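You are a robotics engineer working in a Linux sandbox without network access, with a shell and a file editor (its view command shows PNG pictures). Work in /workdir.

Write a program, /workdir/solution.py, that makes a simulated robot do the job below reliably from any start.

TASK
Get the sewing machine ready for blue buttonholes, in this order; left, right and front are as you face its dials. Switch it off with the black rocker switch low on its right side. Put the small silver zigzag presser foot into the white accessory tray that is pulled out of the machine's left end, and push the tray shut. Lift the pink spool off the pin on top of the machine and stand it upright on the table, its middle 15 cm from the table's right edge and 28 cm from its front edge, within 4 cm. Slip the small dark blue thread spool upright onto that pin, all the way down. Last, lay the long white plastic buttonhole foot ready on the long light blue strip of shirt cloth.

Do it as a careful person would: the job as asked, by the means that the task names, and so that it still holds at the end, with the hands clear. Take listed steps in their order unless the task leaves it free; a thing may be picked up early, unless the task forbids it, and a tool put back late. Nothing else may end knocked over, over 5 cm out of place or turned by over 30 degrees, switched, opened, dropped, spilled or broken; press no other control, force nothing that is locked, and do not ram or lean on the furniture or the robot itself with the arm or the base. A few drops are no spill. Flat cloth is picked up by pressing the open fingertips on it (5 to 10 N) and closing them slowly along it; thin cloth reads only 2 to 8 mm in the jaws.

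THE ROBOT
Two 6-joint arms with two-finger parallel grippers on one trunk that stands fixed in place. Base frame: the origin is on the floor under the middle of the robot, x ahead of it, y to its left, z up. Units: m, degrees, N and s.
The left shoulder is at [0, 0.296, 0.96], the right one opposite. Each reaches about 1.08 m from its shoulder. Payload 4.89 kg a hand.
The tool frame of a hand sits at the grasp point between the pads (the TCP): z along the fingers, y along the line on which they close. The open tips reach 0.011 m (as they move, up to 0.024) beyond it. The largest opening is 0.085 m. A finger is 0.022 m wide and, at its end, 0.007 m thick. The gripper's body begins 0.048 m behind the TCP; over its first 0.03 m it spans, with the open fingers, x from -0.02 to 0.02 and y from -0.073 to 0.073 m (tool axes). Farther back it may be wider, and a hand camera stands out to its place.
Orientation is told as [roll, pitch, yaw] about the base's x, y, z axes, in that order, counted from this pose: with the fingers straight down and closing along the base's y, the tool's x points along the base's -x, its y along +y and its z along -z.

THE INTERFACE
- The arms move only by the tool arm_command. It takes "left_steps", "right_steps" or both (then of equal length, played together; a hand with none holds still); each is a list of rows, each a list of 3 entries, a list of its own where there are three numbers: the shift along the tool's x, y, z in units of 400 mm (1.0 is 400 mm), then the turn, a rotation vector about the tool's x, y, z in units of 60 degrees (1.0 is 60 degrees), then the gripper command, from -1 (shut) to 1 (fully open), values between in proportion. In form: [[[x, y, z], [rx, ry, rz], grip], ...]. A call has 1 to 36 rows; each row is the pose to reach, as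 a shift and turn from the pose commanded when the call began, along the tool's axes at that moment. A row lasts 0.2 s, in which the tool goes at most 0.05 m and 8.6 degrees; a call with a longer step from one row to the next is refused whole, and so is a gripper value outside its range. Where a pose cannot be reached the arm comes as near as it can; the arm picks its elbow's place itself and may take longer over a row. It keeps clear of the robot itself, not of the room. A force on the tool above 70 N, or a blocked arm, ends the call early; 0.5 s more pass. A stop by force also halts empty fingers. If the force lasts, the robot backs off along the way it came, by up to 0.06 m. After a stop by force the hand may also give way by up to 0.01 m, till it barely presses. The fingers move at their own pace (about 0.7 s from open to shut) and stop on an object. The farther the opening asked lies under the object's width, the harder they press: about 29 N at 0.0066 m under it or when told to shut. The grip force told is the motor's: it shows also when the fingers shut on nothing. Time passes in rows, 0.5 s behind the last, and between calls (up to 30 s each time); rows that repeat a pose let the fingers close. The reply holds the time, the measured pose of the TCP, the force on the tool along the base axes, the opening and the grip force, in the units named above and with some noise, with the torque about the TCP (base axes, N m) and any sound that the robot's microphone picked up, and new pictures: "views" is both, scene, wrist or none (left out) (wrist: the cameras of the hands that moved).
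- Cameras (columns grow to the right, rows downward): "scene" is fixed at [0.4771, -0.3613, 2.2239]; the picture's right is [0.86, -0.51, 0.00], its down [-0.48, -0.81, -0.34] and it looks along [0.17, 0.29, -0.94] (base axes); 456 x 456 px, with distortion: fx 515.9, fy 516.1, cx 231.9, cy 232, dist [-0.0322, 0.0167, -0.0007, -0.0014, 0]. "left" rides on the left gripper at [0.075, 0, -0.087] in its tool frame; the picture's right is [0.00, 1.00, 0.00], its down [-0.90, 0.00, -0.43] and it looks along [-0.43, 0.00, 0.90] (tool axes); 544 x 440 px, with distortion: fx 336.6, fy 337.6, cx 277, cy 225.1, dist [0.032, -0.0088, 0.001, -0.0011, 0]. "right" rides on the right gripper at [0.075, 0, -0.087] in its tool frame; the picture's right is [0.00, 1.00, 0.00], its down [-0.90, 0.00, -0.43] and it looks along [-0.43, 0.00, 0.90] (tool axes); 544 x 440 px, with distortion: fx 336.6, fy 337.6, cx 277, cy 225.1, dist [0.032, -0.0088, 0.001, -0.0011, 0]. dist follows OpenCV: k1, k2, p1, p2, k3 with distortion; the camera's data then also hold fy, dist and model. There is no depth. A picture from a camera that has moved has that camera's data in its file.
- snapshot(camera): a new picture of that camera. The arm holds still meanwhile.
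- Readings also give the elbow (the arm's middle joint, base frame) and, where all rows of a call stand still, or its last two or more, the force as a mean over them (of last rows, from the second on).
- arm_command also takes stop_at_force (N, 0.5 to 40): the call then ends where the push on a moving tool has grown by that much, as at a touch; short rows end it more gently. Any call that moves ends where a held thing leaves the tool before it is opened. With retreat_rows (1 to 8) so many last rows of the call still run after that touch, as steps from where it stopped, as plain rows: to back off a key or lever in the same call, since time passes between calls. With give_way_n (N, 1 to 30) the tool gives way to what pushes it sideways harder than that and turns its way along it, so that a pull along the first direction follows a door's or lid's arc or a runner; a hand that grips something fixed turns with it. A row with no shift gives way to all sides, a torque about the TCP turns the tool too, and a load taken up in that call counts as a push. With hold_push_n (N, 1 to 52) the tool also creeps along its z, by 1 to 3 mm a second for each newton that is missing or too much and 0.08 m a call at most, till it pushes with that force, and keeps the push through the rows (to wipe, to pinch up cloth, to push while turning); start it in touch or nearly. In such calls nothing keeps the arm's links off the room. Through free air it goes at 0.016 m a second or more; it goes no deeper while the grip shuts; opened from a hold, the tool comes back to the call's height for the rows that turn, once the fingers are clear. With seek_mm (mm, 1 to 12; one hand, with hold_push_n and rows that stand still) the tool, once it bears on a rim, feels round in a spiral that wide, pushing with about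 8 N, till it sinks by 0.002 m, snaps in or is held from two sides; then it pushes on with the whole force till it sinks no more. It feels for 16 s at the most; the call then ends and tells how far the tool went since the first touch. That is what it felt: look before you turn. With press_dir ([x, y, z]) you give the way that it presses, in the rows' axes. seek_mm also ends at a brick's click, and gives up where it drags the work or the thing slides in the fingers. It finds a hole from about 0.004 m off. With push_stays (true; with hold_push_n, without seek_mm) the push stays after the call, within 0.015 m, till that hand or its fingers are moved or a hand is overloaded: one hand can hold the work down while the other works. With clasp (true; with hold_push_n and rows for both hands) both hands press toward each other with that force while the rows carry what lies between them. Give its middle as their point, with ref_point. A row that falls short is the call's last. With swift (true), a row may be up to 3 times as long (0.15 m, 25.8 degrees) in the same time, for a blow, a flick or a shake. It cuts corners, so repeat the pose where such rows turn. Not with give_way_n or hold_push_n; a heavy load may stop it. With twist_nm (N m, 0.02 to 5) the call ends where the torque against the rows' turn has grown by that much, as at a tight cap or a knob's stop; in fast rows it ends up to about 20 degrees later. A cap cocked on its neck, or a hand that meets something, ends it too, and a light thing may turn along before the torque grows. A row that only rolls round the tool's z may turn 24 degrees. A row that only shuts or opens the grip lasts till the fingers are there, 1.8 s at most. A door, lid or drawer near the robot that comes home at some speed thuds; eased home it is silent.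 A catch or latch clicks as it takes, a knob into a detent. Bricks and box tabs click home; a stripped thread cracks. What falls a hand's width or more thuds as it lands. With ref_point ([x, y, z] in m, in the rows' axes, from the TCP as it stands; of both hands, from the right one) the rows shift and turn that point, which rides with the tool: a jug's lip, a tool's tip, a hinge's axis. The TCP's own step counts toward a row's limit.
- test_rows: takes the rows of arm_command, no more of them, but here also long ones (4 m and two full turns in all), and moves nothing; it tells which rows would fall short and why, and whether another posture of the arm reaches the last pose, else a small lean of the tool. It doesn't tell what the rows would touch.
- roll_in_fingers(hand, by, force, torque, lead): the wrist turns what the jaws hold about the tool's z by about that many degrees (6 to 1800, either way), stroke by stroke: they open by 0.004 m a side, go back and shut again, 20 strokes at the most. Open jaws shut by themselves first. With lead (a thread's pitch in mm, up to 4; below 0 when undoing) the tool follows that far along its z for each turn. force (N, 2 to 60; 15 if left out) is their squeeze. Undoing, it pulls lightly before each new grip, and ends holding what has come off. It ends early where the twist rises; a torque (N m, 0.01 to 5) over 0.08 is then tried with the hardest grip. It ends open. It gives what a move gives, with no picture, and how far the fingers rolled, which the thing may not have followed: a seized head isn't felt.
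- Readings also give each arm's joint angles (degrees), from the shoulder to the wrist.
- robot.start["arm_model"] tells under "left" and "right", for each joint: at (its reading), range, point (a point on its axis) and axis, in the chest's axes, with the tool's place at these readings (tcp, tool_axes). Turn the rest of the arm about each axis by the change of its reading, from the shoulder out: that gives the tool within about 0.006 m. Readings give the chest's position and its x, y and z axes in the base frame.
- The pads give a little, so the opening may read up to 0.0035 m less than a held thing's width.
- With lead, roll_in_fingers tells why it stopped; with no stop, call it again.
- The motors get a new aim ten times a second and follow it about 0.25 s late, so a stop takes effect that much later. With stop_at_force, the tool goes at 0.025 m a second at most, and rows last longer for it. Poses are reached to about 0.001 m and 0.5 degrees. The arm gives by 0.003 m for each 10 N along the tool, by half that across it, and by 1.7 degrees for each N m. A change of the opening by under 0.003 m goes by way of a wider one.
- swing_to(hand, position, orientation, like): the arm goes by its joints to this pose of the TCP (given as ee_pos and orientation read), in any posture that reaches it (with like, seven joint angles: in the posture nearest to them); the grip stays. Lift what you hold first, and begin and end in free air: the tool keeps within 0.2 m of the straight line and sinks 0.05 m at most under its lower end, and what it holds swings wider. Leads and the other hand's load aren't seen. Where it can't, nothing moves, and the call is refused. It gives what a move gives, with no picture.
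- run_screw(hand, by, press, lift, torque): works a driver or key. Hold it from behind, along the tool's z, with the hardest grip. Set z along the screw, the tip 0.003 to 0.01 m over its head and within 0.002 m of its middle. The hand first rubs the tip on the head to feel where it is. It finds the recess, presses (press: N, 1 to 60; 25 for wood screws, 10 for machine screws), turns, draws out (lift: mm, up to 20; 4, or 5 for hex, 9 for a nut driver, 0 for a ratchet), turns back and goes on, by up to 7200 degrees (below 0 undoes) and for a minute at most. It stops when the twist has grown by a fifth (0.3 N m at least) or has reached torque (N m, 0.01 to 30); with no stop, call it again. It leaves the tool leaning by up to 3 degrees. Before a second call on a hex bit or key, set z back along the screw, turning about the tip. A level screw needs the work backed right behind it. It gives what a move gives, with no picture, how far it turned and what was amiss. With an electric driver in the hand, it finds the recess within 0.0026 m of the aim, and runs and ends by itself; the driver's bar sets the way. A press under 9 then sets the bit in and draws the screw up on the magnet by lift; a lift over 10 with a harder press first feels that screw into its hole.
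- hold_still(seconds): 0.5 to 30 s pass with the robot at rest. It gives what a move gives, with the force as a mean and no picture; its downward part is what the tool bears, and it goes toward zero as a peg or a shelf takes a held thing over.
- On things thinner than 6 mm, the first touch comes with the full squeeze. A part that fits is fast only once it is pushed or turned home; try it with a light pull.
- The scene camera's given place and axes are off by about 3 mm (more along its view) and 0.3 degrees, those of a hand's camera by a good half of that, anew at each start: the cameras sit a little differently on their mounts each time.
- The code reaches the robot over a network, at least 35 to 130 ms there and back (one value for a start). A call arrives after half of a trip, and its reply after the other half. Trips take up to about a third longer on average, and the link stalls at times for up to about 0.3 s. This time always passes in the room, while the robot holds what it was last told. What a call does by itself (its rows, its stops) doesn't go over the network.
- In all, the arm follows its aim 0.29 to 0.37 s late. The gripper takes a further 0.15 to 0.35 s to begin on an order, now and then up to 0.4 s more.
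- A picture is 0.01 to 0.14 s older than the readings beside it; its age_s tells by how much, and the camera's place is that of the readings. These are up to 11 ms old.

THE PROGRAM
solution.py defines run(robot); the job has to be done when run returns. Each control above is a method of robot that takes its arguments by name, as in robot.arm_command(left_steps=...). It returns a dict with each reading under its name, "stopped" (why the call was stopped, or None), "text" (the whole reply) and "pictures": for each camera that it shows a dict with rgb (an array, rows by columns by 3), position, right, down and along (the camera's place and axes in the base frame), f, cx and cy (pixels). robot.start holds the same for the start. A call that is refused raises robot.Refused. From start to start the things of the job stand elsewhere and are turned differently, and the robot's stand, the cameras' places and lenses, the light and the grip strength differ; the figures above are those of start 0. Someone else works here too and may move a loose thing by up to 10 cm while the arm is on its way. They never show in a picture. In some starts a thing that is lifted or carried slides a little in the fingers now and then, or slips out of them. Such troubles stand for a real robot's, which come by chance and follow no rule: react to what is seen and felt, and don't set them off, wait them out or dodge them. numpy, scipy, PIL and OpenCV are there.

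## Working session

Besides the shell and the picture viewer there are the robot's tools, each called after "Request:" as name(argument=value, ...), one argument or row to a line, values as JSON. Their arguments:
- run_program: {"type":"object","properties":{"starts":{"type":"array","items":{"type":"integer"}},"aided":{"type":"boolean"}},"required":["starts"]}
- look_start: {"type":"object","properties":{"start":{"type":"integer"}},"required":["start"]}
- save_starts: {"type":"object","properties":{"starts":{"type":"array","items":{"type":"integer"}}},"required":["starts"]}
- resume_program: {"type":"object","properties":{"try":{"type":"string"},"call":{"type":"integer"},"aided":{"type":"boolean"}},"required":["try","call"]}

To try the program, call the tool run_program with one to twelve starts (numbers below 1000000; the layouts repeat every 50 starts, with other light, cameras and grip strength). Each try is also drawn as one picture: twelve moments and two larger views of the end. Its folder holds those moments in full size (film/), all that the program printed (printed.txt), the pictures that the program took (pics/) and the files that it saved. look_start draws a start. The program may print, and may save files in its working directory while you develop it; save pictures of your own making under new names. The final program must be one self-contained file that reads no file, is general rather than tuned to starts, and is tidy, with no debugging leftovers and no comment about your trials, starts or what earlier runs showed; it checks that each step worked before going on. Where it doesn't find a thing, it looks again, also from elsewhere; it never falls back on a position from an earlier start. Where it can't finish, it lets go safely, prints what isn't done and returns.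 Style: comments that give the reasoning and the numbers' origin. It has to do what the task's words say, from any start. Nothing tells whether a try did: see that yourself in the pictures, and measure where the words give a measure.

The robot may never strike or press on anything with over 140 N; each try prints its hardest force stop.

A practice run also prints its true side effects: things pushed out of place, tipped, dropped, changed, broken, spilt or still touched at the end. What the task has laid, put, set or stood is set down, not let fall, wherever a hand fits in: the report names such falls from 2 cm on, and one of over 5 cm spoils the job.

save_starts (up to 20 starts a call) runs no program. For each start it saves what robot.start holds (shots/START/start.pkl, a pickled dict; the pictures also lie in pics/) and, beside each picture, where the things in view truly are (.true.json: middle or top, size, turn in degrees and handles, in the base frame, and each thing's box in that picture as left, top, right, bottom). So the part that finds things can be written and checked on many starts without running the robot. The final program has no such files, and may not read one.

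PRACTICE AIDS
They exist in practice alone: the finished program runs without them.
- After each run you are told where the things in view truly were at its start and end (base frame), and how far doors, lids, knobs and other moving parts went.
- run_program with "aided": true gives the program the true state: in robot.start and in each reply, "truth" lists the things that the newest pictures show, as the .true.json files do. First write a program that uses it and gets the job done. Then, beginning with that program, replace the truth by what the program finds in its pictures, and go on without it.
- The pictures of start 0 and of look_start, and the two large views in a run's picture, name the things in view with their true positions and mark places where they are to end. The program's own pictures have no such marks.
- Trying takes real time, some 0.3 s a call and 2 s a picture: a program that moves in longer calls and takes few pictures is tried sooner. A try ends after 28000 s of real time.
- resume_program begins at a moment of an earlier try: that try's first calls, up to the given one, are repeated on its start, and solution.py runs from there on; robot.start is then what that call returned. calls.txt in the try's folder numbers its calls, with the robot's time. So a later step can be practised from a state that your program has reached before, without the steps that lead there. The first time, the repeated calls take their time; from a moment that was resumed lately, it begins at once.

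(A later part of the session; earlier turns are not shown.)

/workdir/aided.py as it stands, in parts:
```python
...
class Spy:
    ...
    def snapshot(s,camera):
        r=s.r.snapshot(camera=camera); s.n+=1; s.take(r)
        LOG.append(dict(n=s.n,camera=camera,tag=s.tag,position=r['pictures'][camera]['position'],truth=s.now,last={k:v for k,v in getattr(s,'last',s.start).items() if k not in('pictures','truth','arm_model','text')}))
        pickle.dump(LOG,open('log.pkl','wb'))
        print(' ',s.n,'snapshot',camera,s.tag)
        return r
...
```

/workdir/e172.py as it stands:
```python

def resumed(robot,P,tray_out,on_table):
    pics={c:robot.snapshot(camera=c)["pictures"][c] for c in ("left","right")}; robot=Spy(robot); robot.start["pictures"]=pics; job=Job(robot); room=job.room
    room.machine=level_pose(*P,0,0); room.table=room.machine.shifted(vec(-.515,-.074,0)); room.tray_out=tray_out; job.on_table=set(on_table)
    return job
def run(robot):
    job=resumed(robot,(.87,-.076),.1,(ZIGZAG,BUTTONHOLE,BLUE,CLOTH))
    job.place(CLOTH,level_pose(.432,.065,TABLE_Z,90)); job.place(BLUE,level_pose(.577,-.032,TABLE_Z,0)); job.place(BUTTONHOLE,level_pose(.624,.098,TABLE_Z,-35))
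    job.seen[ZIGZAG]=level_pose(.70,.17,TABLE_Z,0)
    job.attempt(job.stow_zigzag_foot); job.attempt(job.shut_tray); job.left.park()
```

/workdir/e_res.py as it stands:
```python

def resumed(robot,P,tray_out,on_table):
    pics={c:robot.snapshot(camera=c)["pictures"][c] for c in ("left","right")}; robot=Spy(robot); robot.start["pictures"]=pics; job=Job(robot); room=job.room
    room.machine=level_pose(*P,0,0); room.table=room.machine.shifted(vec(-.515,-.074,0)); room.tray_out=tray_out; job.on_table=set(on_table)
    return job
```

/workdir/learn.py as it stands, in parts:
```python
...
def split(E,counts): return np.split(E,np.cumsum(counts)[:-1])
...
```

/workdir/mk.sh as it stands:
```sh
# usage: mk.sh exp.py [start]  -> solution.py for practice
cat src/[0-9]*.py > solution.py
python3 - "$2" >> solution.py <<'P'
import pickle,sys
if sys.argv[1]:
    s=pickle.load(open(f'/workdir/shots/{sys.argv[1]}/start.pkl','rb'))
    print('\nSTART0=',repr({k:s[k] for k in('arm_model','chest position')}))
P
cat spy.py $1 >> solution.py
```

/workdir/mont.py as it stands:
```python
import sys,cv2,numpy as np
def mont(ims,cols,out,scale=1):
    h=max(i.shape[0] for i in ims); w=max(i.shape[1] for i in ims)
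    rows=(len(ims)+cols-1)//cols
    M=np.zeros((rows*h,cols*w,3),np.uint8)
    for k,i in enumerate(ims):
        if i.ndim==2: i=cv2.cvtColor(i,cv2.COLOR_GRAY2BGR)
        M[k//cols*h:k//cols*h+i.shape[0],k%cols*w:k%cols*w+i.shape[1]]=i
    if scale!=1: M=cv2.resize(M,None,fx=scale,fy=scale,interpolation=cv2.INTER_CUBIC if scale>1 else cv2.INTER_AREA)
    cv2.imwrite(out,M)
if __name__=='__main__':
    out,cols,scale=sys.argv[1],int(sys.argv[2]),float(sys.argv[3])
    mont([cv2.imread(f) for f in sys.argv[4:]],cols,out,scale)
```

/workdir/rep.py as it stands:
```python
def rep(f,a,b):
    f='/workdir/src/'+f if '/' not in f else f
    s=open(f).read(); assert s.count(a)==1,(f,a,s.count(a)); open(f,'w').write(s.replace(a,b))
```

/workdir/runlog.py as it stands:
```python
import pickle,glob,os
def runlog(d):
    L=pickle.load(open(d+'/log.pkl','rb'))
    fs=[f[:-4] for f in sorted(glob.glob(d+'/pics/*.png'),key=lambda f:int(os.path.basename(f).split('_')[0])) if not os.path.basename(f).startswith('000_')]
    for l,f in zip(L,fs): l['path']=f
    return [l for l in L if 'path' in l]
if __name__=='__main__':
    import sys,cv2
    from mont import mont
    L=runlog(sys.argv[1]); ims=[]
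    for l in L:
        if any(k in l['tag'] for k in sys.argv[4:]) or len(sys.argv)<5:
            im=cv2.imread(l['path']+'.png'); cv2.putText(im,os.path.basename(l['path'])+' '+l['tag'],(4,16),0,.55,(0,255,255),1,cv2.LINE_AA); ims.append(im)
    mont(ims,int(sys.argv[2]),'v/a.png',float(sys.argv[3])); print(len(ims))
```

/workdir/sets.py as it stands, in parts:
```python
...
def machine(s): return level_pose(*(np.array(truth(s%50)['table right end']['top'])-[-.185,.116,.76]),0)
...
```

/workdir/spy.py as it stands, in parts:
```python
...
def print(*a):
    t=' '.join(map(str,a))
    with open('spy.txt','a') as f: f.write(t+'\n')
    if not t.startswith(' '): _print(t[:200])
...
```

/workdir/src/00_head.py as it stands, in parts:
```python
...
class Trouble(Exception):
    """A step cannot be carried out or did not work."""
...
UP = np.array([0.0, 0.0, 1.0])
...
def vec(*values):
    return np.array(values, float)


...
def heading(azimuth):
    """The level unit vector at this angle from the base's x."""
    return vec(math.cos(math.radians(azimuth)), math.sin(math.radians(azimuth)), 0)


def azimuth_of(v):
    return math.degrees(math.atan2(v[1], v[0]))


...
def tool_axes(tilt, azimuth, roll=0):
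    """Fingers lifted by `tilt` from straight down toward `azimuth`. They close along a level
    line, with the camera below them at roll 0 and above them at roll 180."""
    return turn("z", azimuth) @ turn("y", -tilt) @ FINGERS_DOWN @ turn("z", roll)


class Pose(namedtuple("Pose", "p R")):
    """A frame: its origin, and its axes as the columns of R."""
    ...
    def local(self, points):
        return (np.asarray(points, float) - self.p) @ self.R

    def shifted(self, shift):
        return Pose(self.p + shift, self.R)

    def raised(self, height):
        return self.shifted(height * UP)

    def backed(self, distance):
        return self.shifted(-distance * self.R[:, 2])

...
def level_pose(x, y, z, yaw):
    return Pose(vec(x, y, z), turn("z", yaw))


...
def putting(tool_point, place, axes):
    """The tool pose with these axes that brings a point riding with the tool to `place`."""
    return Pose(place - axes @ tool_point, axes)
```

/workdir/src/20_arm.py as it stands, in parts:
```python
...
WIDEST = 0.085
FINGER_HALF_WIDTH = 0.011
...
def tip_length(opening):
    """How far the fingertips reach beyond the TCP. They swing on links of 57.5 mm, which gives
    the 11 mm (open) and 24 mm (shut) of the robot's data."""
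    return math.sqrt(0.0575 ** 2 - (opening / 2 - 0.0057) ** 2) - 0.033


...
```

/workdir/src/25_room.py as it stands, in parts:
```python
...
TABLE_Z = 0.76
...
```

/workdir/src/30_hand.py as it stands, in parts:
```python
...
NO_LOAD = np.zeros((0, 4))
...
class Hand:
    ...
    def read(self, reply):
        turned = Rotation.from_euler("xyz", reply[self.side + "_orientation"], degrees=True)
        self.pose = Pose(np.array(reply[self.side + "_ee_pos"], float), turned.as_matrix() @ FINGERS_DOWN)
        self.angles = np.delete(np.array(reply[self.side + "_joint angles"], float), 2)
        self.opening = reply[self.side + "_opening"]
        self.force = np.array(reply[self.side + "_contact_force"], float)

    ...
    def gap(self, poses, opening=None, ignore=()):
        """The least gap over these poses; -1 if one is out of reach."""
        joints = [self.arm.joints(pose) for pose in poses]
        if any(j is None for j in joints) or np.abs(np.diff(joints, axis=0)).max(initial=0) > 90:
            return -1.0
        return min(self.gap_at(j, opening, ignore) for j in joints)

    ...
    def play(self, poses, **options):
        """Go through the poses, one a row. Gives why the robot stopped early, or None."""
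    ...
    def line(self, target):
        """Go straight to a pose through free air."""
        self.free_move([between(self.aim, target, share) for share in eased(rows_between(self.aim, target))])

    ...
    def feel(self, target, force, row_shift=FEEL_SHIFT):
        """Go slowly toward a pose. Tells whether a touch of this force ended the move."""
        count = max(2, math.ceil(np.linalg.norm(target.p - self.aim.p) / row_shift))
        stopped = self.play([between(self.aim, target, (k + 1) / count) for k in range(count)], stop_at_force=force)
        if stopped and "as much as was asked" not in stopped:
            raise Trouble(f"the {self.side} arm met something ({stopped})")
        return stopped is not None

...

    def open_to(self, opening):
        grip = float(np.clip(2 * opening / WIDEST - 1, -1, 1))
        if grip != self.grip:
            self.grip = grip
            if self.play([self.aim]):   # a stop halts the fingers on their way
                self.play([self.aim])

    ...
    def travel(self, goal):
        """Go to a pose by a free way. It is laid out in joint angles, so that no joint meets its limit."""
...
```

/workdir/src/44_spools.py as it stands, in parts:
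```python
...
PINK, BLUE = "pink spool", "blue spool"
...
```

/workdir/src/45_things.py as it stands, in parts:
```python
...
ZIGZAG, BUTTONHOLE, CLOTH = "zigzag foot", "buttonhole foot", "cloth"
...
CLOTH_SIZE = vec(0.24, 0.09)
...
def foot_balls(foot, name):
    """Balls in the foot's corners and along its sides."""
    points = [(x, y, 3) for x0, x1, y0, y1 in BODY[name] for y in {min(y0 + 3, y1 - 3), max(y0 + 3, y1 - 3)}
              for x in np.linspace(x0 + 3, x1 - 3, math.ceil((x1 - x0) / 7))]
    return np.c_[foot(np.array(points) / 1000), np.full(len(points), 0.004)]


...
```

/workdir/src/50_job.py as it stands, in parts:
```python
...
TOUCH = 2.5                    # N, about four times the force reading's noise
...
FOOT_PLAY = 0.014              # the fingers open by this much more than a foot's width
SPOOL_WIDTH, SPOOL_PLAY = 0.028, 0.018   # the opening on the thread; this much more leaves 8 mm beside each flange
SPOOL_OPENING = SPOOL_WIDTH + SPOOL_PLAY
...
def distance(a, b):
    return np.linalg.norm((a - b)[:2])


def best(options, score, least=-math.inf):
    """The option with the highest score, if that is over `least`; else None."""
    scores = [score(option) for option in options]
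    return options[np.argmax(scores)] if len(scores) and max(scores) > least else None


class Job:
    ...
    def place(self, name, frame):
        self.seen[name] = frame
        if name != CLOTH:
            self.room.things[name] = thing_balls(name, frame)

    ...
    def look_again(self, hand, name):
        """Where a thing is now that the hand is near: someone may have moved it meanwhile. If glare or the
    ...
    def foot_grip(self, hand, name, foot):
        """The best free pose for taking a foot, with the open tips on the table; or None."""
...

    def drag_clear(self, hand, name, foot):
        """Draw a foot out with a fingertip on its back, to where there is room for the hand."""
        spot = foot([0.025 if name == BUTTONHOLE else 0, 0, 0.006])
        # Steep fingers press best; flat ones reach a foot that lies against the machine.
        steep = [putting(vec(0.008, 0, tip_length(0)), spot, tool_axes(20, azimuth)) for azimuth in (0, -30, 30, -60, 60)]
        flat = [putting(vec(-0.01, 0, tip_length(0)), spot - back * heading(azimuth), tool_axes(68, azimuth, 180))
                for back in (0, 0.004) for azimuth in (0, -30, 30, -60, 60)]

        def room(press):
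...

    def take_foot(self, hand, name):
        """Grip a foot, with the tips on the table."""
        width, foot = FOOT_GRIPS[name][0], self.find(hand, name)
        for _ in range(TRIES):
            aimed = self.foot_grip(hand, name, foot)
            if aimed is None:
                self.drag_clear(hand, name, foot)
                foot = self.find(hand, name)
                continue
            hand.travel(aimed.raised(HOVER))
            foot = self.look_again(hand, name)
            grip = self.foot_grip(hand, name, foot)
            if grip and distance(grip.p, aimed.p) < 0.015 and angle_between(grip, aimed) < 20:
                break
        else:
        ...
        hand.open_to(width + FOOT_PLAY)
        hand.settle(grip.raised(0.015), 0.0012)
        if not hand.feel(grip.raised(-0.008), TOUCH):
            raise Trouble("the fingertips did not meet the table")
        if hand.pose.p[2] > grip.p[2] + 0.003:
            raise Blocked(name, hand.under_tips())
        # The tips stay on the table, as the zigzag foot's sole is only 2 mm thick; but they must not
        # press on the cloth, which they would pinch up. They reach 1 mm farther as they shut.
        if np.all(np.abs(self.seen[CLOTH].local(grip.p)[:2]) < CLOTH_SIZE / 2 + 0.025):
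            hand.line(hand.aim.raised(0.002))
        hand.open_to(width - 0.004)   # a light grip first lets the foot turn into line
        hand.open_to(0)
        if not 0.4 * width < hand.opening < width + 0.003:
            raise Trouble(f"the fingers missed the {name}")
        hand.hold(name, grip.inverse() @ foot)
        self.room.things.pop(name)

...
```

```bash
cd /workdir && f=runs/046_start172/spy.txt; n=$(grep -n "Trouble: the fingertips" $f | tail -1 | cut -d: -f1); sed 's/  */ /g' $f | sed -n "$n,\$p" | grep -v snapshot | sed 's/blue.*clot/clot/' | cut -c1-150 | head -64; echo; grep -l drag_clear runs/*/spy.txt | tr '\n' ' '
```

```text
Trouble: the fingertips met something beside the zigzag foot.
 486 1039.9 l 2 [0.6997, 0.1792, 0.825] [0.1, -0.1, 115.6] F [0.6, 0.1, 1.3] w 0.0304 rise
 488 1042.8 l 10 [0.8314, 0.2909, 0.9301] [0.1, 20.0, 104.8] F [1.2, 0.3, -0.3] w 0.0304 foot_in_tray
 489 1044.5 l 1 [0.8314, 0.291, 0.9301] [0.1, 20.1, 104.8] F [-0.5, -0.6, 0.2] w 0.0854 foot_in_tray
 = bin_change 0.0 0.0s
 492 1046.9 l 7 [0.7106, 0.2032, 0.9512] [-0.4, 19.9, 75.0] F [-0.1, -0.3, 0.0] w 0.0854 find
 = note clot -? | zigz [0.701 0.173] err [-1.1 -1. ] tilt 180 0 0.8s
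 495 1052.4 l 18 [0.6743, 0.1888, 0.8753] [0.1, -20.2, -30.4] F [0.1, -0.1, 0.7] w 0.0854 drag_clear
 = note clot -? | zigz -? 0.8s
 498 1058.8 l 22 [0.6757, 0.1885, 0.9361] [-11.8, 16.4, 113.0] F [-0.3, 0.7, 0.2] w 0.0854 find
 499 1060.6 l 6 [0.6755, 0.1889, 0.9524] [0.0, 20.0, 150.0] F [0.4, -0.9, 0.8] w 0.0854 find
 = note clot -? | zigz [0.701 0.172] err [-1. -1.5] tilt 180 -4 0.9s
 502 1067.1 l 22 [0.675, 0.1889, 0.8901] [-12.1, -16.0, 7.1] F [0.4, -0.9, 0.1] w 0.0854 look_again
 503 1068.9 l 6 [0.6735, 0.189, 0.8755] [0.1, -20.1, -30.2] F [-1.2, -0.4, 0.7] w 0.0854 look_again
 504 1070.7 l 1 [0.6735, 0.189, 0.8756] [0.2, -20.1, -30.2] F [0.1, 0.5, 0.0] w 0.0 drag_clear
 505 1072.3 l 5 [0.6993, 0.1726, 0.8014] [0.2, -20.1, -30.2] F [-0.4, -0.2, 0.7] w 0.0 drag_clear
 506 1075.3 l 18 stop=2.5 [0.6997, 0.173, 0.7918] [0.2, -20.1, -30.2] F [0.2, 0.2, 1.0] w 0.0 TOUCH drag_clear
 507 1078.2 l 11 [0.6793, 0.2187, 0.7903] [0.2, -20.1, -30.2] F [0.1, 0.2, 0.2] w 0.0 drag_clear
 508 1079.8 l 5 [0.653, 0.235, 0.8754] [0.2, -20.2, -30.2] F [0.1, -0.9, -0.7] w 0.0 drag_clear
 509 1081.4 l 1 [0.6524, 0.2343, 0.8754] [-0.2, -20.0, -30.1] F [0.2, -0.6, 0.9] w 0.0849 find
 511 1087.0 l 22 [0.6558, 0.2341, 0.9365] [-11.9, 16.2, 113.1] F [-0.3, -0.9, 0.5] w 0.0849 find
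 512 1088.8 l 6 [0.6545, 0.2336, 0.9521] [0.0, 19.9, 150.1] F [-0.2, -0.3, -0.7] w 0.0849 find
 = note clot -? | zigz [0.702 0.172] err [ 0.4 -1.6] tilt 180 1 0.9s
 515 1095.3 l 22 [0.6786, 0.21, 0.9004] [-16.0, -11.1, 5.2] F [0.2, 0.1, -0.6] w 0.0849 drag_clear
 516 1097.9 l 10 [0.6857, 0.1997, 0.8755] [-0.3, -19.9, -59.7] F [0.6, -1.2, 0.4] w 0.0849 drag_clear
 = note clot -? | zigz -? 0.9s
 519 1104.0 l 20 [0.6726, 0.1723, 0.9518] [0.2, 20.0, -179.9] F [0.1, -0.1, -0.1] w 0.0849 find
 = note clot -? | zigz [0.701 0.172] err [-1. -1.5] tilt 180 -4 0.9s
 522 1109.9 l 20 [0.687, 0.1998, 0.8761] [0.1, -19.9, -59.9] F [-0.8, 1.0, 0.4] w 0.0849 look_again
 523 1112.5 l 1 [0.687, 0.1998, 0.8761] [0.1, -19.9, -59.9] F [-0.1, 0.3, 0.5] w 0.0 drag_clear
 524 1114.1 l 5 [0.7008, 0.1731, 0.8009] [0.1, -19.8, -59.9] F [-0.6, 0.8, 0.0] w 0.0 drag_clear
 525 1116.9 l 18 stop=2.5 [0.7015, 0.1728, 0.792] [0.1, -19.9, -59.9] F [-0.5, -0.3, 0.7] w 0.0 TOUCH drag_clear
 526 1119.8 l 11 [0.681, 0.2182, 0.7911] [0.1, -19.9, -59.9] F [0.3, 0.0, -0.8] w 0.0 drag_clear
 527 1121.4 l 5 [0.6651, 0.2445, 0.8758] [-0.3, -20.1, -59.8] F [0.6, -0.4, -0.2] w 0.0 drag_clear
 528 1123.2 l 1 [0.6651, 0.2442, 0.8761] [-0.3, -20.1, -59.8] F [0.3, 0.0, -0.1] w 0.0851 find
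 530 1128.2 l 20 [0.6515, 0.2184, 0.9521] [-0.1, 19.9, 179.7] F [-0.1, 1.0, -0.1] w 0.0851 find
 = note clot -? | zigz [0.702 0.173] err [ 0.3 -1.4] tilt 180 0 0.9s
 533 1134.1 l 20 [0.6867, 0.2007, 0.8753] [-0.2, -20.0, -60.0] F [0.1, -0.5, -0.6] w 0.0851 drag_clear
 = note clot -? | zigz -? 0.9s
 536 1140.0 l 20 [0.6727, 0.1728, 0.9521] [-0.1, 20.1, 179.6] F [-0.4, -0.3, 0.3] w 0.0851 find
 = note clot -? | zigz [0.703 0.173] err [ 0.7 -0.8] tilt 180 0 0.8s
 539 1145.8 l 20 [0.6875, 0.2002, 0.8759] [-0.3, -19.8, -59.8] F [-0.1, 0.1, 0.9] w 0.0851 look_again
 540 1147.8 l 1 [0.6875, 0.2002, 0.876] [-0.3, -20.0, -59.8] F [-0.6, 0.5, -0.7] w 0.0 drag_clear
 541 1149.4 l 5 [0.7015, 0.1729, 0.8015] [0.1, -20.2, -60.0] F [0.2, -0.7, 0.4] w 0.0 drag_clear
 542 1152.6 l 19 stop=2.5 [0.7021, 0.1737, 0.7918] [0.1, -20.2, -60.0] F [0.9, 0.4, 0.0] w 0.0 TOUCH drag_clear
 543 1155.5 l 11 [0.6816, 0.219, 0.7908] [0.1, -20.2, -60.0] F [0.4, 0.1, -0.1] w 0.0 drag_clear
 544 1157.1 l 5 [0.6663, 0.2456, 0.8747] [0.1, -20.2, -60.0] F [0.6, -0.1, 0.1] w 0.0 drag_clear
 545 1158.9 l 1 [0.6662, 0.2454, 0.8752] [0.1, -20.2, -60.0] F [-0.2, 0.5, -0.4] w 0.0851 find
 547 1163.6 l 18 [0.6539, 0.2105, 0.9526] [0.0, 19.8, -165.3] F [0.2, 0.3, -0.7] w 0.0851 find
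 = note clot -? | zigz [0.702 0.173] err [ 0.4 -1. ] tilt 180 0 1.0s
 550 1169.3 l 18 [0.6867, 0.2012, 0.8762] [0.1, -19.8, -60.0] F [0.9, 1.0, 0.0] w 0.0851 drag_clear
 = note clot -? | zigz -? 0.8s
 553 1175.1 l 20 [0.6724, 0.1733, 0.9524] [-0.2, 19.9, -180.0] F [0.2, -1.1, -0.2] w 0.0851 find
 = note clot -? | zigz [0.701 0.173] err [-0.7 -1. ] tilt 180 -4 0.9s
 556 1181.1 l 20 [0.687, 0.2, 0.8759] [-0.2, -19.9, -59.8] F [-0.9, 0.2, 0.0] w 0.0851 look_again
 557 1182.9 l 1 [0.687, 0.1999, 0.8759] [-0.2, -19.8, -59.9] F [-0.2, -0.5, 0.1] w 0.0002 drag_clear
 558 1184.5 l 5 [0.7021, 0.1728, 0.8017] [0.2, -20.0, -60.0] F [0.4, 0.6, -0.7] w 0.0002 drag_clear
 559 1187.5 l 19 stop=2.5 [0.7019, 0.1737, 0.7919] [0.2, -20.1, -60.0] F [0.3, -0.8, -0.6] w 0.0002 TOUCH drag_clear
 560 1190.3 l 11 [0.681, 0.2197, 0.7916] [0.2, -20.1, -60.0] F [-0.5, 0.6, 0.6] w 0.0002 drag_clear
 561 1191.9 l 5 [0.6664, 0.2454, 0.8758] [0.2, -20.1, -60.0] F [0.0, 0.6, -0.2] w 0.0002 drag_clear
 562 1193.8 l 1 [0.6664, 0.2453, 0.8757] [0.2, -20.1, -60.0] F [0.3, -0.4, -0.7] w 0.0851 find
 ! MOVED zigzag presser foot [([0.669, 0.239, 0.848], 171)] -> [0.614, 0.213, 0.768] 90
 564 1198.5 l 18 [0.6528, 0.2112, 0.9518] [-0.2, 19.8, -165.3] F [0.4, -0.4, 0.1] w 0.0851 find
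 = note clot -? | zigz -? 0.9s

runs/016_start9/spy.txt runs/025_start72/spy.txt runs/026_start109/spy.txt runs/026_start76/spy.txt runs/026_start77/spy.txt runs/026_start92/spy.txt runs/030_start2/spy.txt runs/031_start142/spy.txt runs/031_start159/spy.txt runs/032_start127/spy.txt runs/033_start139/spy.txt runs/046_start172/spy.txt 
```

```bash
cd /workdir && for f in $(grep -l drag_clear runs/0[123]*/spy.txt); do echo "== $f"; grep -B9 -A12 "TOUCH drag_clear" $f | grep "TOUCH drag\|= note" | sed 's/  */ /g; s/err \[[^]]*\]//g; s/blue [^|]*|//; s/clot [^|]*|//; s/pink [^|]*|//' | cut -c1-120 | head -7; done; python3 - <<'E'
from runlog import runlog
import cv2
from mont import mont
L=runlog('runs/046_start172')
import glob
fs=sorted(glob.glob('runs/046_start172/pics/*_left.png'),key=lambda f:int(f.split('/')[-1].split('_')[0]))
print(len(fs),[f.split('/')[-1] for f in fs[-22:]])
mont([cv2.imread(f) for f in fs[-19:-13]],3,'v/a.png',.8)
E
```

```text
== runs/016_start9/spy.txt
 = note  butt [0.773 0.003]  -0 |  zigz -? 2.4s
 = note  butt [0.772 0.003]  -0 |  zigz -? 2.6s
 44 97.2 l 19 stop=2.5 [0.7712, 0.0359, 0.7913] [0.2, -19.8, 0.0] F [0.1, 0.2, -0.3] w 0.0003 TOUCH drag_clear
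 = note  butt [0.773 0.003]  -0 |  zigz -? 2.3s
 = note  butt [0.772 0.004]  -0 |  zigz -? 3.1s
== runs/025_start72/spy.txt
 = note  butt [0.625 0.0968] -35 |  zigz [0.6999 0.1228] 99 1.6s
 = note  butt [0.624 0.0988] -35 |  zigz [0.7006 0.1237] 99 1.9s
 = note  butt - |  zigz [0.6989 0.1233] 99 1.9s
 46 92.7 l 18 stop=2.5 [0.6994, 0.1237, 0.7918] [0.0, -20.0, -0.2] F [0.0, -0.3, 0.2] w 0.0 TOUCH drag_clear
 = note  butt [0.625 0.0978] -35 |  zigz [0.6897 0.1287] 99 2.3s
 = note  butt [0.624 0.0988] -35 |  zigz [0.6889 0.1297] 99 2.2s
== runs/026_start109/spy.txt
 = note  butt [0.7722 0.0021] 0 |  zigz [0.7706 0.0346] -4 2.6s
 = note  butt [0.7712 0.0021] 0 |  zigz [0.77 0.0346] -4 2.7s
 45 100.2 l 19 stop=2.5 [0.7715, 0.0351, 0.792] [0.0, -19.9, 0.2] F [-0.1, 0.0, 0.9] w 0.0 TOUCH drag_clear
 = note  butt [0.7722 0.0021] 0 |  zigz [0.769 0.0361] -3 2.2s
 = note  butt [0.7712 0.0021] 0 |  zigz [0.7681 0.0356] -3 2.4s
 59 135.2 l 18 stop=2.5 [0.7677, 0.0361, 0.7919] [-0.2, -20.2, -0.2] F [0.3, -0.2, 0.9] w 0.0 TOUCH drag_clear
 = note  butt [0.7732 0.0021] 0 |  zigz [0.767 0.0371] -4 1.9s
== runs/026_start76/spy.txt
 = note  butt - |  zigz [0.8261 0.1958] -89 2.4s
 = note  butt [0.7401 0.1144] -90 |  zigz [0.8253 0.1957] -86 2.2s
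 64 148.7 l 19 stop=2.5 [0.8255, 0.1952, 0.7918] [0.1, -20.0, -0.2] F [0.3, -1.1, 0.2] w 0.0 TOUCH drag_clear
 = note  butt - |  zigz [0.7948 0.1961] -90 2.7s
 = note  butt [0.7401 0.1141] -90 |  zigz [0.7948 0.1962] -90 2.2s
== runs/026_start77/spy.txt
 = note  butt [0.8169 0.0177] -75 |  zigz [0.8606 0.1238] 60 2.3s
 = note  butt [0.814 0.0193] -75 |  zigz [0.8591 0.1233] 60 2.6s
 44 97.6 l 18 stop=2.5 [0.8603, 0.1232, 0.7915] [0.0, -20.0, -0.1] F [-0.3, -0.3, -0.4] w 0.0 TOUCH drag_clear
 = note  butt [0.8149 0.0156] -75 |  zigz [0.8301 0.1215] 83 2.2s
== runs/026_start92/spy.txt
 = note  butt [0.612 0.0833] -14 |  zigz [0.7409 0.1247] 41 2.7s
 = note  butt - |  zigz [0.7401 0.1246] 40 2.9s
 44 96.8 l 19 stop=2.5 [0.7404, 0.1243, 0.792] [0.0, -20.1, -0.1] F [0.8, -0.4, 1.2] w 0.0001 TOUCH drag_clear
 = note  butt [0.6106 0.0843] -14 |  zigz [0.7058 0.1252] 42 2.7s
 = note  butt - |  zigz [0.7053 0.1256] 41 2.3s
 58 131.5 l 18 stop=2.5 [0.7056, 0.1243, 0.792] [0.1, -20.0, -0.2] F [0.0, -0.7, 1.7] w 0.0 TOUCH drag_clear
 = note  butt [0.6116 0.0833] -14 |  zigz [0.6848 0.1256] 41 1.9s
== runs/030_start2/spy.txt
 = note  butt [0.622 0.223]  0 |  zigz [0.698 0.324]  -1 2.0s
 = note  butt -? |  zigz [0.698 0.324]  -0 2.9s
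 65 133.3 l 18 stop=2.5 [0.6976, 0.3236, 0.7921] [0.1, -20.0, 29.9] F [0.3, -0.1, 0.2] w 0.0001 TOUCH drag_clear
 = note  butt [0.622 0.223]  0 |  zigz [0.669 0.325]  0 2.6s
 = note  butt -? |  zigz [0.668 0.325]  0 2.1s
== runs/031_start142/spy.txt
 = note  butt [0.611 0.0835] -14 |  zigz [0.7405 0.1243] 40 2.2s
 = note  butt - |  zigz [0.7396 0.1255] 40 1.8s
 46 98.9 l 19 stop=2.5 [0.7394, 0.1246, 0.7917] [0.1, -20.1, -0.1] F [-0.3, -0.5, 0.8] w 0.0001 TOUCH drag_clear
 = note  butt [0.6112 0.0845] -14 |  zigz [0.7208 0.1248] 39 2.4s
 = note  butt - |  zigz [0.7192 0.1251] 40 2.6s
 62 137.6 l 18 stop=2.5 [0.7202, 0.1243, 0.7919] [-0.1, -20.0, 0.0] F [-0.1, 0.8, 0.9] w 0.0001 TOUCH drag_clear
 = note  butt [0.6122 0.0836] -14 |  zigz [0.692 0.1255] 42 2.5s
== runs/031_start159/spy.txt
 = note  butt [0.7713 0.0029] 0 |  zigz [0.7707 0.0354] -4 2.0s
 = note  butt [0.7713 0.0029] 0 |  zigz [0.7707 0.0354] -3 2.2s
 45 94.6 l 18 stop=2.5 [0.7704, 0.0358, 0.7919] [-0.1, -20.0, 0.2] F [-0.8, 0.3, 1.5] w 0.0002 TOUCH drag_clear
 = note  butt [0.7723 0.0039] 0 |  zigz [0.7697 0.0374] -1 1.9s
 = note  butt [0.7713 0.0029] 0 |  zigz [0.7677 0.0369] -3 1.8s
 61 129.7 l 18 stop=2.5 [0.7694, 0.0374, 0.7919] [-0.1, -19.7, -0.1] F [-1.4, 0.1, 0.8] w 0.0 TOUCH drag_clear
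 = note  butt [0.7723 0.0039] 0 |  zigz [0.7642 0.0399] -1 2.3s
== runs/032_start127/spy.txt
 = note  butt [0.8169 0.0185] -75 |  zigz [0.8601 0.1219] 59 2.1s
 = note  butt - |  zigz [0.8602 0.122 ] 60 1.9s
 = note  butt [0.8159 0.0192] -75 |  zigz [0.8595 0.1223] 59 1.8s
 47 98.1 l 18 stop=2.5 [0.8598, 0.1221, 0.7918] [0.1, -19.9, 0.0] F [-0.2, 0.5, 1.3] w 0.0002 TOUCH drag_clear
 = note  butt [0.8174 0.0177] -75 |  zigz [0.8325 0.1229] 60 2.0s
 = note  butt - |  zigz [0.832 0.123] 60 2.4s
== runs/033_start139/spy.txt
 = note  butt [0.5935 0.1949] -133 |  zigz [0.7102 0.3761] -39 2.4s
 = note  butt [0.5943 0.1941] -128 |  zigz [0.7103 0.3776] -38 2.5s
 83 185.6 l 18 stop=2.5 [0.6992, 0.3954, 0.7847] [0.5, 68.1, 120.6] F [0.3, 0.3, 0.8] w 0.0 TOUCH drag_clear
 = note  butt - |  zigz [0.6924 0.3769] -37 2.9s
 = note  butt - |  zigz [0.6909 0.3775] -40 2.9s
 95 215.9 l 18 stop=2.5 [0.6923, 0.3769, 0.7917] [-0.1, -20.0, 0.1] F [-0.3, -0.5, 0.3] w 0.0 TOUCH drag_clear
 = note  butt [0.5943 0.1956] -133 |  zigz [0.6642 0.3779] -41 2.6s
121 ['646_left.png', '649_left.png', '652_left.png', '663_left.png', '667_left.png', '670_left.png', '681_left.png', '684_left.png', '687_left.png', '690_left.png', '693_left.png', '696_left.png', '699_left.png', '702_left.png', '705_left.png', '709_left.png', '712_left.png', '715_left.png', '718_left.png', '721_left.png', '724_left.png', '727_left.png']
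```

View /workdir/v/a.png

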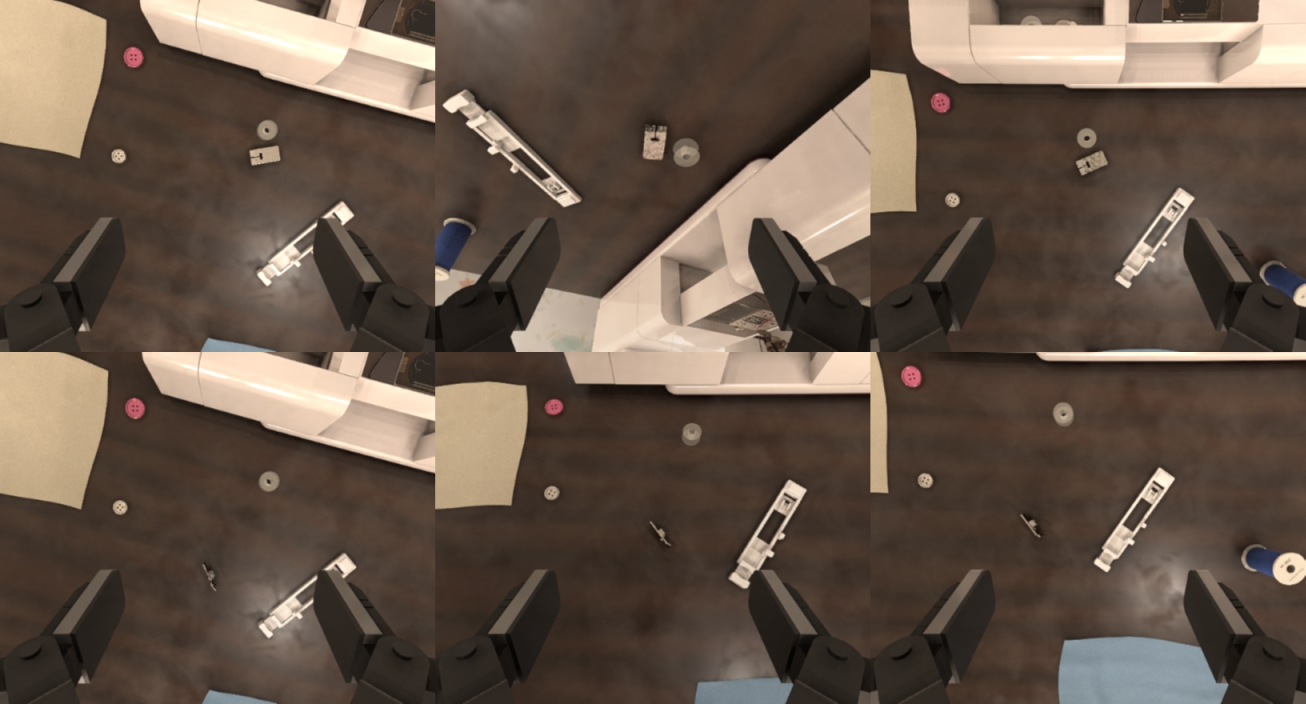

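```bash
cd /workdir && cat e_res.py > e_drag.py; cat >> e_drag.py <<'E'
def truth_foot(hand,name='zigzag presser foot'):
    hand.robot.snapshot(camera=hand.side); t=hand.robot.T[name]
    return level_pose(*t['centre'][:2],TABLE_Z,t['yaw']+90),t
def trial(job,hand,shift,az,force,opening=0,tilt=20):
    foot,t0=truth_foot(hand)
    press=putting(vec(0.008,0,tip_length(0)),foot([0,0,.006]),tool_axes(tilt,az))
    hand.travel(press.backed(.09)); hand.open_to(opening); hand.line(press.raised(.01)); hand.feel(press.raised(-.008),TOUCH,.001)
    n=round(np.linalg.norm(shift)/.005); z0=hand.pose.p[2]
    if force:
        st=hand.play([hand.aim]*2+[hand.aim.shifted(shift*k/n) for k in range(n+1)],hold_push_n=force,press_dir=(hand.aim.R.T@-UP).tolist()); hand.aim=hand.pose
    else: st=hand.play([hand.aim.raised(-.001).shifted(shift*k/n) for k in range(n+1)])
    F=hand.force; z1=hand.pose.p[2]
    hand.line(hand.aim.raised(.004)); hand.open_to(.008); hand.line(hand.aim.backed(.09)); hand.open_to(WIDEST)
    f2,t=truth_foot(hand)
    print(f'az {az} F {force} shift {(shift[:2]*1000).round()} moved {((f2.p-foot.p)[:2]*1000).round()} turn {t["yaw"]-t0["yaw"]} tilt {t["tilt"]} dz {(z1-z0)*1000:.1f} endF {F} {st}')
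def run(robot):
    job=resumed(robot,(.87,-.076),.1,(ZIGZAG,BUTTONHOLE,BLUE,CLOTH)); hand=job.left
    hand.travel(Pose(vec(.66,.19,.93),tool_axes(20,0)))
    trial(job,hand,.05*heading(105),-60,5)
    for d,az,F in ((180,0,5),(90,0,5),(0,0,3),(180,-60,3),(-90,-60,8),(90,30,5),(0,30,0),(180,0,0),(-90,0,4)):
        trial(job,hand,.03*heading(d),az,F)
E
sh mk.sh e_drag.py 172
```

```text
(no output)
```

Request:
resume_program(
  try="038_start172",
  call=54,
  aided=true,
)

```text
start 172: the program ran to its end; ended at 257 s after 124 calls; force stops 0; side effects: none; picture: runs/047_start172/film.png
truly, at the start (base frame, m): power switch middle [0.824, -0.149, 0.818], turned to 12.0 degrees (shut -12.0, open 12.0); zigzag presser foot middle [0.701, 0.124, 0.763], turned -170.0 degrees; accessory tray top [0.829, 0.212, 0.782], turned -90.0 degrees; accessory tray middle [0.821, 0.254, 0.812], slid to 0.1 (shut 0.0, open 0.1); thread spool middle [0.87, -0.076, 1.081], turned -59.0 degrees; table right end top [0.685, 0.04, 0.76], turned -90.0 degrees; thread spool middle [0.577, -0.032, 0.787], turned 135.0 degrees; spool pin top [0.87, -0.076, 1.054], turned -90.0 degrees; white buttonhole foot middle [0.624, 0.098, 0.764], turned 55.0 degrees; shirt placket strip middle [0.432, 0.065, 0.761]
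truly, at the end (base frame, m): zigzag presser foot middle [0.727, 0.132, 0.763], turned 12.0 degrees; accessory tray top [0.829, 0.212, 0.782], turned -90.0 degrees; accessory tray middle [0.821, 0.254, 0.812], slid to 0.1 (shut 0.0, open 0.1); thread spool middle [0.87, -0.076, 1.081], turned -59.0 degrees; table right end top [0.685, 0.04, 0.76], turned -90.0 degrees; thread spool middle [0.577, -0.032, 0.787], turned 135.0 degrees; spool pin top [0.87, -0.076, 1.054], turned -90.0 degrees; white buttonhole foot middle [0.624, 0.098, 0.764], turned 55.0 degrees; shirt placket strip middle [0.432, 0.065, 0.761]; bobbin cover latch middle [0.819, 0.129, 0.847], slid to -0.0 (shut 0.0, open 0.003); bobbin cover spring middle [0.823, 0.118, 0.847], slid to 0.0002 (shut 0.0, open 0.003); buttonhole foot carriage middle [0.646, 0.084, 0.762], slid to -0.0 (shut 0.0, open 0.034); bobbin cover middle [0.823, 0.099, 0.847], turned -90.0 degrees; spare bobbin middle [0.752, 0.18, 0.766], turned -51.0 degrees; needle bar middle [0.85, 0.099, 0.918], slid to 0.0 (shut 0.0, open 0.03); feed dogs middle [0.853, 0.1, 0.847], slid to 0.0 (shut 0.0, open 0.003)
truly, parts that move: power switch turns from -12 (shut) to 12 (open) degrees: 12 at the start, 12 to 12 on the way, 12 at the end; accessory tray slides from 0 (shut) to 100 (open) mm: 100 at the start, 100 to 100 on the way, 100 at the end; presser foot holder slides from 0 (shut) to 7 (open) mm: 0.1 at the start, 0.1 to 0.1 on the way, 0.1 at the end; feed dogs slides from 0 (shut) to 3 (open) mm: 0 at the start, 0 to 0 on the way, 0 at the end; thread tension dial turns from -50 (shut) to 50 (open) degrees: 0 at the start, 0 to 0 on the way, 0 at the end; button guide plate slides from 12 (shut) to 28 (open) mm: 12 at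 the start, 12 to 12 on the way, 12 at the end; buttonhole foot carriage slides from 0 (shut) to 34 (open) mm: -0 at the start, -0 to -0 on the way, -0 at the end; start and stop key slides from 0 (shut) to 3 (open) mm: -0 at the start, -0 to -0 on the way, -0 at the end
az -60 F 5 shift [-13.  48.] moved [-1.  2.] turn 0.0 tilt 180 dz -5.3 endF [ 0.6 -2.8  4.7] None
az 0 F 5 shift [-30.   0.] moved [0. 0.] turn -1.0 tilt 180 dz -5.4 endF [5.  0.2 7. ] None
az 0 F 5 shift [ 0. 30.] moved [0. 2.] turn 0.0 tilt 180 dz -5.6 endF [ 0.3 -0.4  2.2] None
az 0 F 3 shift [30.  0.] moved [ 3. -1.] turn 1.0 tilt 180 dz 0.5 endF [-0.5 -0.5  2.7] None
az -60 F 3 shift [-30.   0.] moved [-1.  0.] turn -1.0 tilt 180 dz -3.9 endF [ 0.6 -0.3  0. ] None
az -60 F 8 shift [  0. -30.] moved [  1. -23.] turn 1.0 tilt 180 dz -0.4 endF [0.1 1.8 8.3] None
az 30 F 5 shift [ 0. 30.] moved [1. 6.] turn -1.0 tilt 180 dz -3.4 endF [-0.7 -0.3  0.1] None
az 30 F 0 shift [30.  0.] moved [22.  1.] turn -2.0 tilt 180 dz 0.0 endF [-0.2  0.4  3.4] None
az 0 F 0 shift [-30.   0.] moved [0. 0.] turn 0.0 tilt 180 dz -1.3 endF [ 0.3 -0.2  0. ] None
az 0 F 4 shift [  0. -30.] moved [  0. -26.] turn 0.0 tilt 180 dz -0.2 endF [-0.1  0.7  4.2] None
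```

```bash
cd /workdir && python3 - <<'E'
from rep import rep
J='50_job.py'
s=open('src/'+J).read()
a=s.index('    def drag_clear('); b=s.index('    def take_foot(')
new='''    def by_cloth(self, place):
        return np.all(np.abs(self.seen[CLOTH].local(place)[:2]) < CLOTH_SIZE / 2 + 0.025)

    def ways_out(self, hand, name, foot):
        """Shifts that slide a foot past its neighbours to where it can be taken; short ones first."""
        # Toward the robot if it can be; from between two things it comes out only along its own length.
        azimuths = [*(self.room.machine.yaw + vec(180, 150, -150, 120, -120, 90, -90, 60, -60, 0)), foot.yaw + 180, foot.yaw]
        for length, azimuth in itertools.product((0.03, 0.05, 0.08), azimuths):
            shift = length * heading(azimuth)
            gaps = [self.room.gap(foot_balls(foot.shifted(share * shift), name), NO_LOAD, (name,))
                    for share in np.linspace(0, 1, round(length / 0.005) + 1)]
            if (min(gaps) > min(gaps[0] - 0.001, 0.005) and gaps[-1] > 0.02 and not self.by_cloth(foot.p + shift)
                    and self.foot_grip(hand, name, foot.shifted(shift))):
                yield shift

    def slide_clear(self, hand, name, foot):
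        """Slide a foot to where there is room for the hand."""
        tips = tip_length(SLIDE_OPENING)

        def rakes(shift):
            """The fingertips stand on the table 5 mm behind the foot, and the hand leans over it."""
            azimuth = azimuth_of(-shift)
            along, across, _ = level_pose(*foot.p, azimuth).local(foot_balls(foot, name)[:, :3]).T
            spot = foot.p + (along[np.abs(across) < 0.014].max() + 0.008) * heading(azimuth)
            return [putting(vec(side * FINGER_HALF_WIDTH, 0, tips), spot, tool_axes(tilt, azimuth, roll))
                    for tilt in (15, 5, 30) for side, roll in ((1, 0), (-1, 180)) if not self.by_cloth(spot)]

        # On its back they hold less well, as they may skid. Steep fingers press best; flat ones reach a foot
        # that lies against the machine.
        back = foot([0.025 if name == BUTTONHOLE else 0, 0, 0.006])
        steep = [putting(vec(0.008, 0, tips), back, tool_axes(20, azimuth)) for azimuth in (0, -30, 30, -60, 60)]
        flat = [putting(vec(-0.01, 0, tips), back - off * heading(azimuth), tool_axes(68, azimuth, 180))
                for off in (0, 0.004) for azimuth in (0, -30, 30, -60, 60)]

        def room(press):
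            poses = [press.backed(0.09)] + [press.shifted(share * shift) for share in np.linspace(0, 1, 6)]
            return min(0.006, hand.gap(poses, SLIDE_OPENING, (name,)))

        shifts = list(self.ways_out(hand, name, foot))
        for shift, presses in [(s, rakes(s)) for s in shifts] + [(s, p) for s in shifts for p in (steep, flat)]:
            press = best(presses, room, 0.002)
            if press is not None:
                break
        else:
            raise Trouble(f"there is no room to take the {name}")
        hand.travel(press.backed(0.09))
        if distance(self.look_again(hand, name).p, foot.p) > 0.004:
            return
        hand.open_to(SLIDE_OPENING)
        hand.line(press.raised(0.015))
        hand.feel(press.raised(-0.008), TOUCH, 0.001)
        hand.slide(shift)
        hand.line(hand.aim.raised(0.003))
        hand.open_to(SLIDE_OPENING + 0.005)   # so that nothing comes up wedged between the tips
        hand.line(hand.aim.backed(0.09))
        self.place(name, foot.shifted(shift))

'''
open('src/'+J,'w').write(s[:a]+new+s[b:])
rep(J,'self.drag_clear(hand, name, foot)','self.slide_clear(hand, name, foot)')
rep(J,'''        if np.all(np.abs(self.seen[CLOTH].local(grip.p)[:2]) < CLOTH_SIZE / 2 + 0.025):
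''','''        if self.by_cloth(grip.p):
''')
rep(J,'''SPOOL_WIDTH, SPOOL_PLAY =''','''SLIDE_OPENING = 0.004          # the two tips then span a little more than the zigzag foot's width
SPOOL_WIDTH, SPOOL_PLAY =''')
rep('30_hand.py','''    def open_to(self, opening):''','''    def slide(self, shift):
        """From a touch, move level by this shift, bearing down lightly all the way."""
        shares = np.r_[0, np.linspace(0, 1, 1 + round(np.linalg.norm(shift) / 0.004))]
        self.play([self.aim.shifted(share * shift) for share in shares], hold_push_n=3, press_dir=(self.aim.R.T @ -UP).tolist())
        self.aim = self.pose

    def open_to(self, opening):''')
E
sh mk.sh e172.py 172
```

```text
(no output)
```

Request:
resume_program(
  try="038_start172",
  call=54,
  aided=true,
)

```text
start 172: the program ran to its end; ended at 222 s after 80 calls; force stops 0; side effects: none; picture: runs/048_start172/film.png
truly, at the start (base frame, m): power switch middle [0.824, -0.149, 0.818], turned to 12.0 degrees (shut -12.0, open 12.0); zigzag presser foot middle [0.701, 0.124, 0.763], turned -170.0 degrees; accessory tray top [0.829, 0.212, 0.782], turned -90.0 degrees; accessory tray middle [0.821, 0.254, 0.812], slid to 0.1 (shut 0.0, open 0.1); thread spool middle [0.87, -0.076, 1.081], turned -59.0 degrees; table right end top [0.685, 0.04, 0.76], turned -90.0 degrees; thread spool middle [0.577, -0.032, 0.787], turned 135.0 degrees; spool pin top [0.87, -0.076, 1.054], turned -90.0 degrees; white buttonhole foot middle [0.624, 0.098, 0.764], turned 55.0 degrees; shirt placket strip middle [0.432, 0.065, 0.761]
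truly, at the end (base frame, m): accessory tray middle [0.821, 0.154, 0.812], slid to -0.0 (shut 0.0, open 0.1); thread spool middle [0.87, -0.076, 1.081], turned -59.0 degrees; table right end top [0.685, 0.04, 0.76], turned -90.0 degrees; thread spool middle [0.577, -0.032, 0.787], turned 135.0 degrees; spool pin top [0.87, -0.076, 1.054], turned -90.0 degrees; white buttonhole foot middle [0.624, 0.098, 0.764], turned 55.0 degrees; shirt placket strip middle [0.432, 0.065, 0.761]
truly, parts that move: power switch turns from -12 (shut) to 12 (open) degrees: 12 at the start, 12 to 12 on the way, 12 at the end; accessory tray slides from 0 (shut) to 100 (open) mm: 100 at the start, -0 to 100 on the way, -0 at the end; presser foot holder slides from 0 (shut) to 7 (open) mm: 0.1 at the start, 0.1 to 0.1 on the way, 0.1 at the end; feed dogs slides from 0 (shut) to 3 (open) mm: 0 at the start, 0 to 0 on the way, 0 at the end; thread tension dial turns from -50 (shut) to 50 (open) degrees: 0 at the start, 0 to 0 on the way, 0 at the end; start and stop key slides from 0 (shut) to 3 (open) mm: -0 at the start, -0 to -0 on the way, -0 at the end; bobbin cover latch slides from 0 (shut) to 3 (open) mm: -0 at the start, -0 to -0 on the way, -0 at the end; bobbin cover spring slides from 0 (shut) to 3 (open) mm: 0.2 at the start, 0.2 to 0.2 on the way, 0.2 at the end
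Trouble: the fingertips met something beside the zigzag foot.
```

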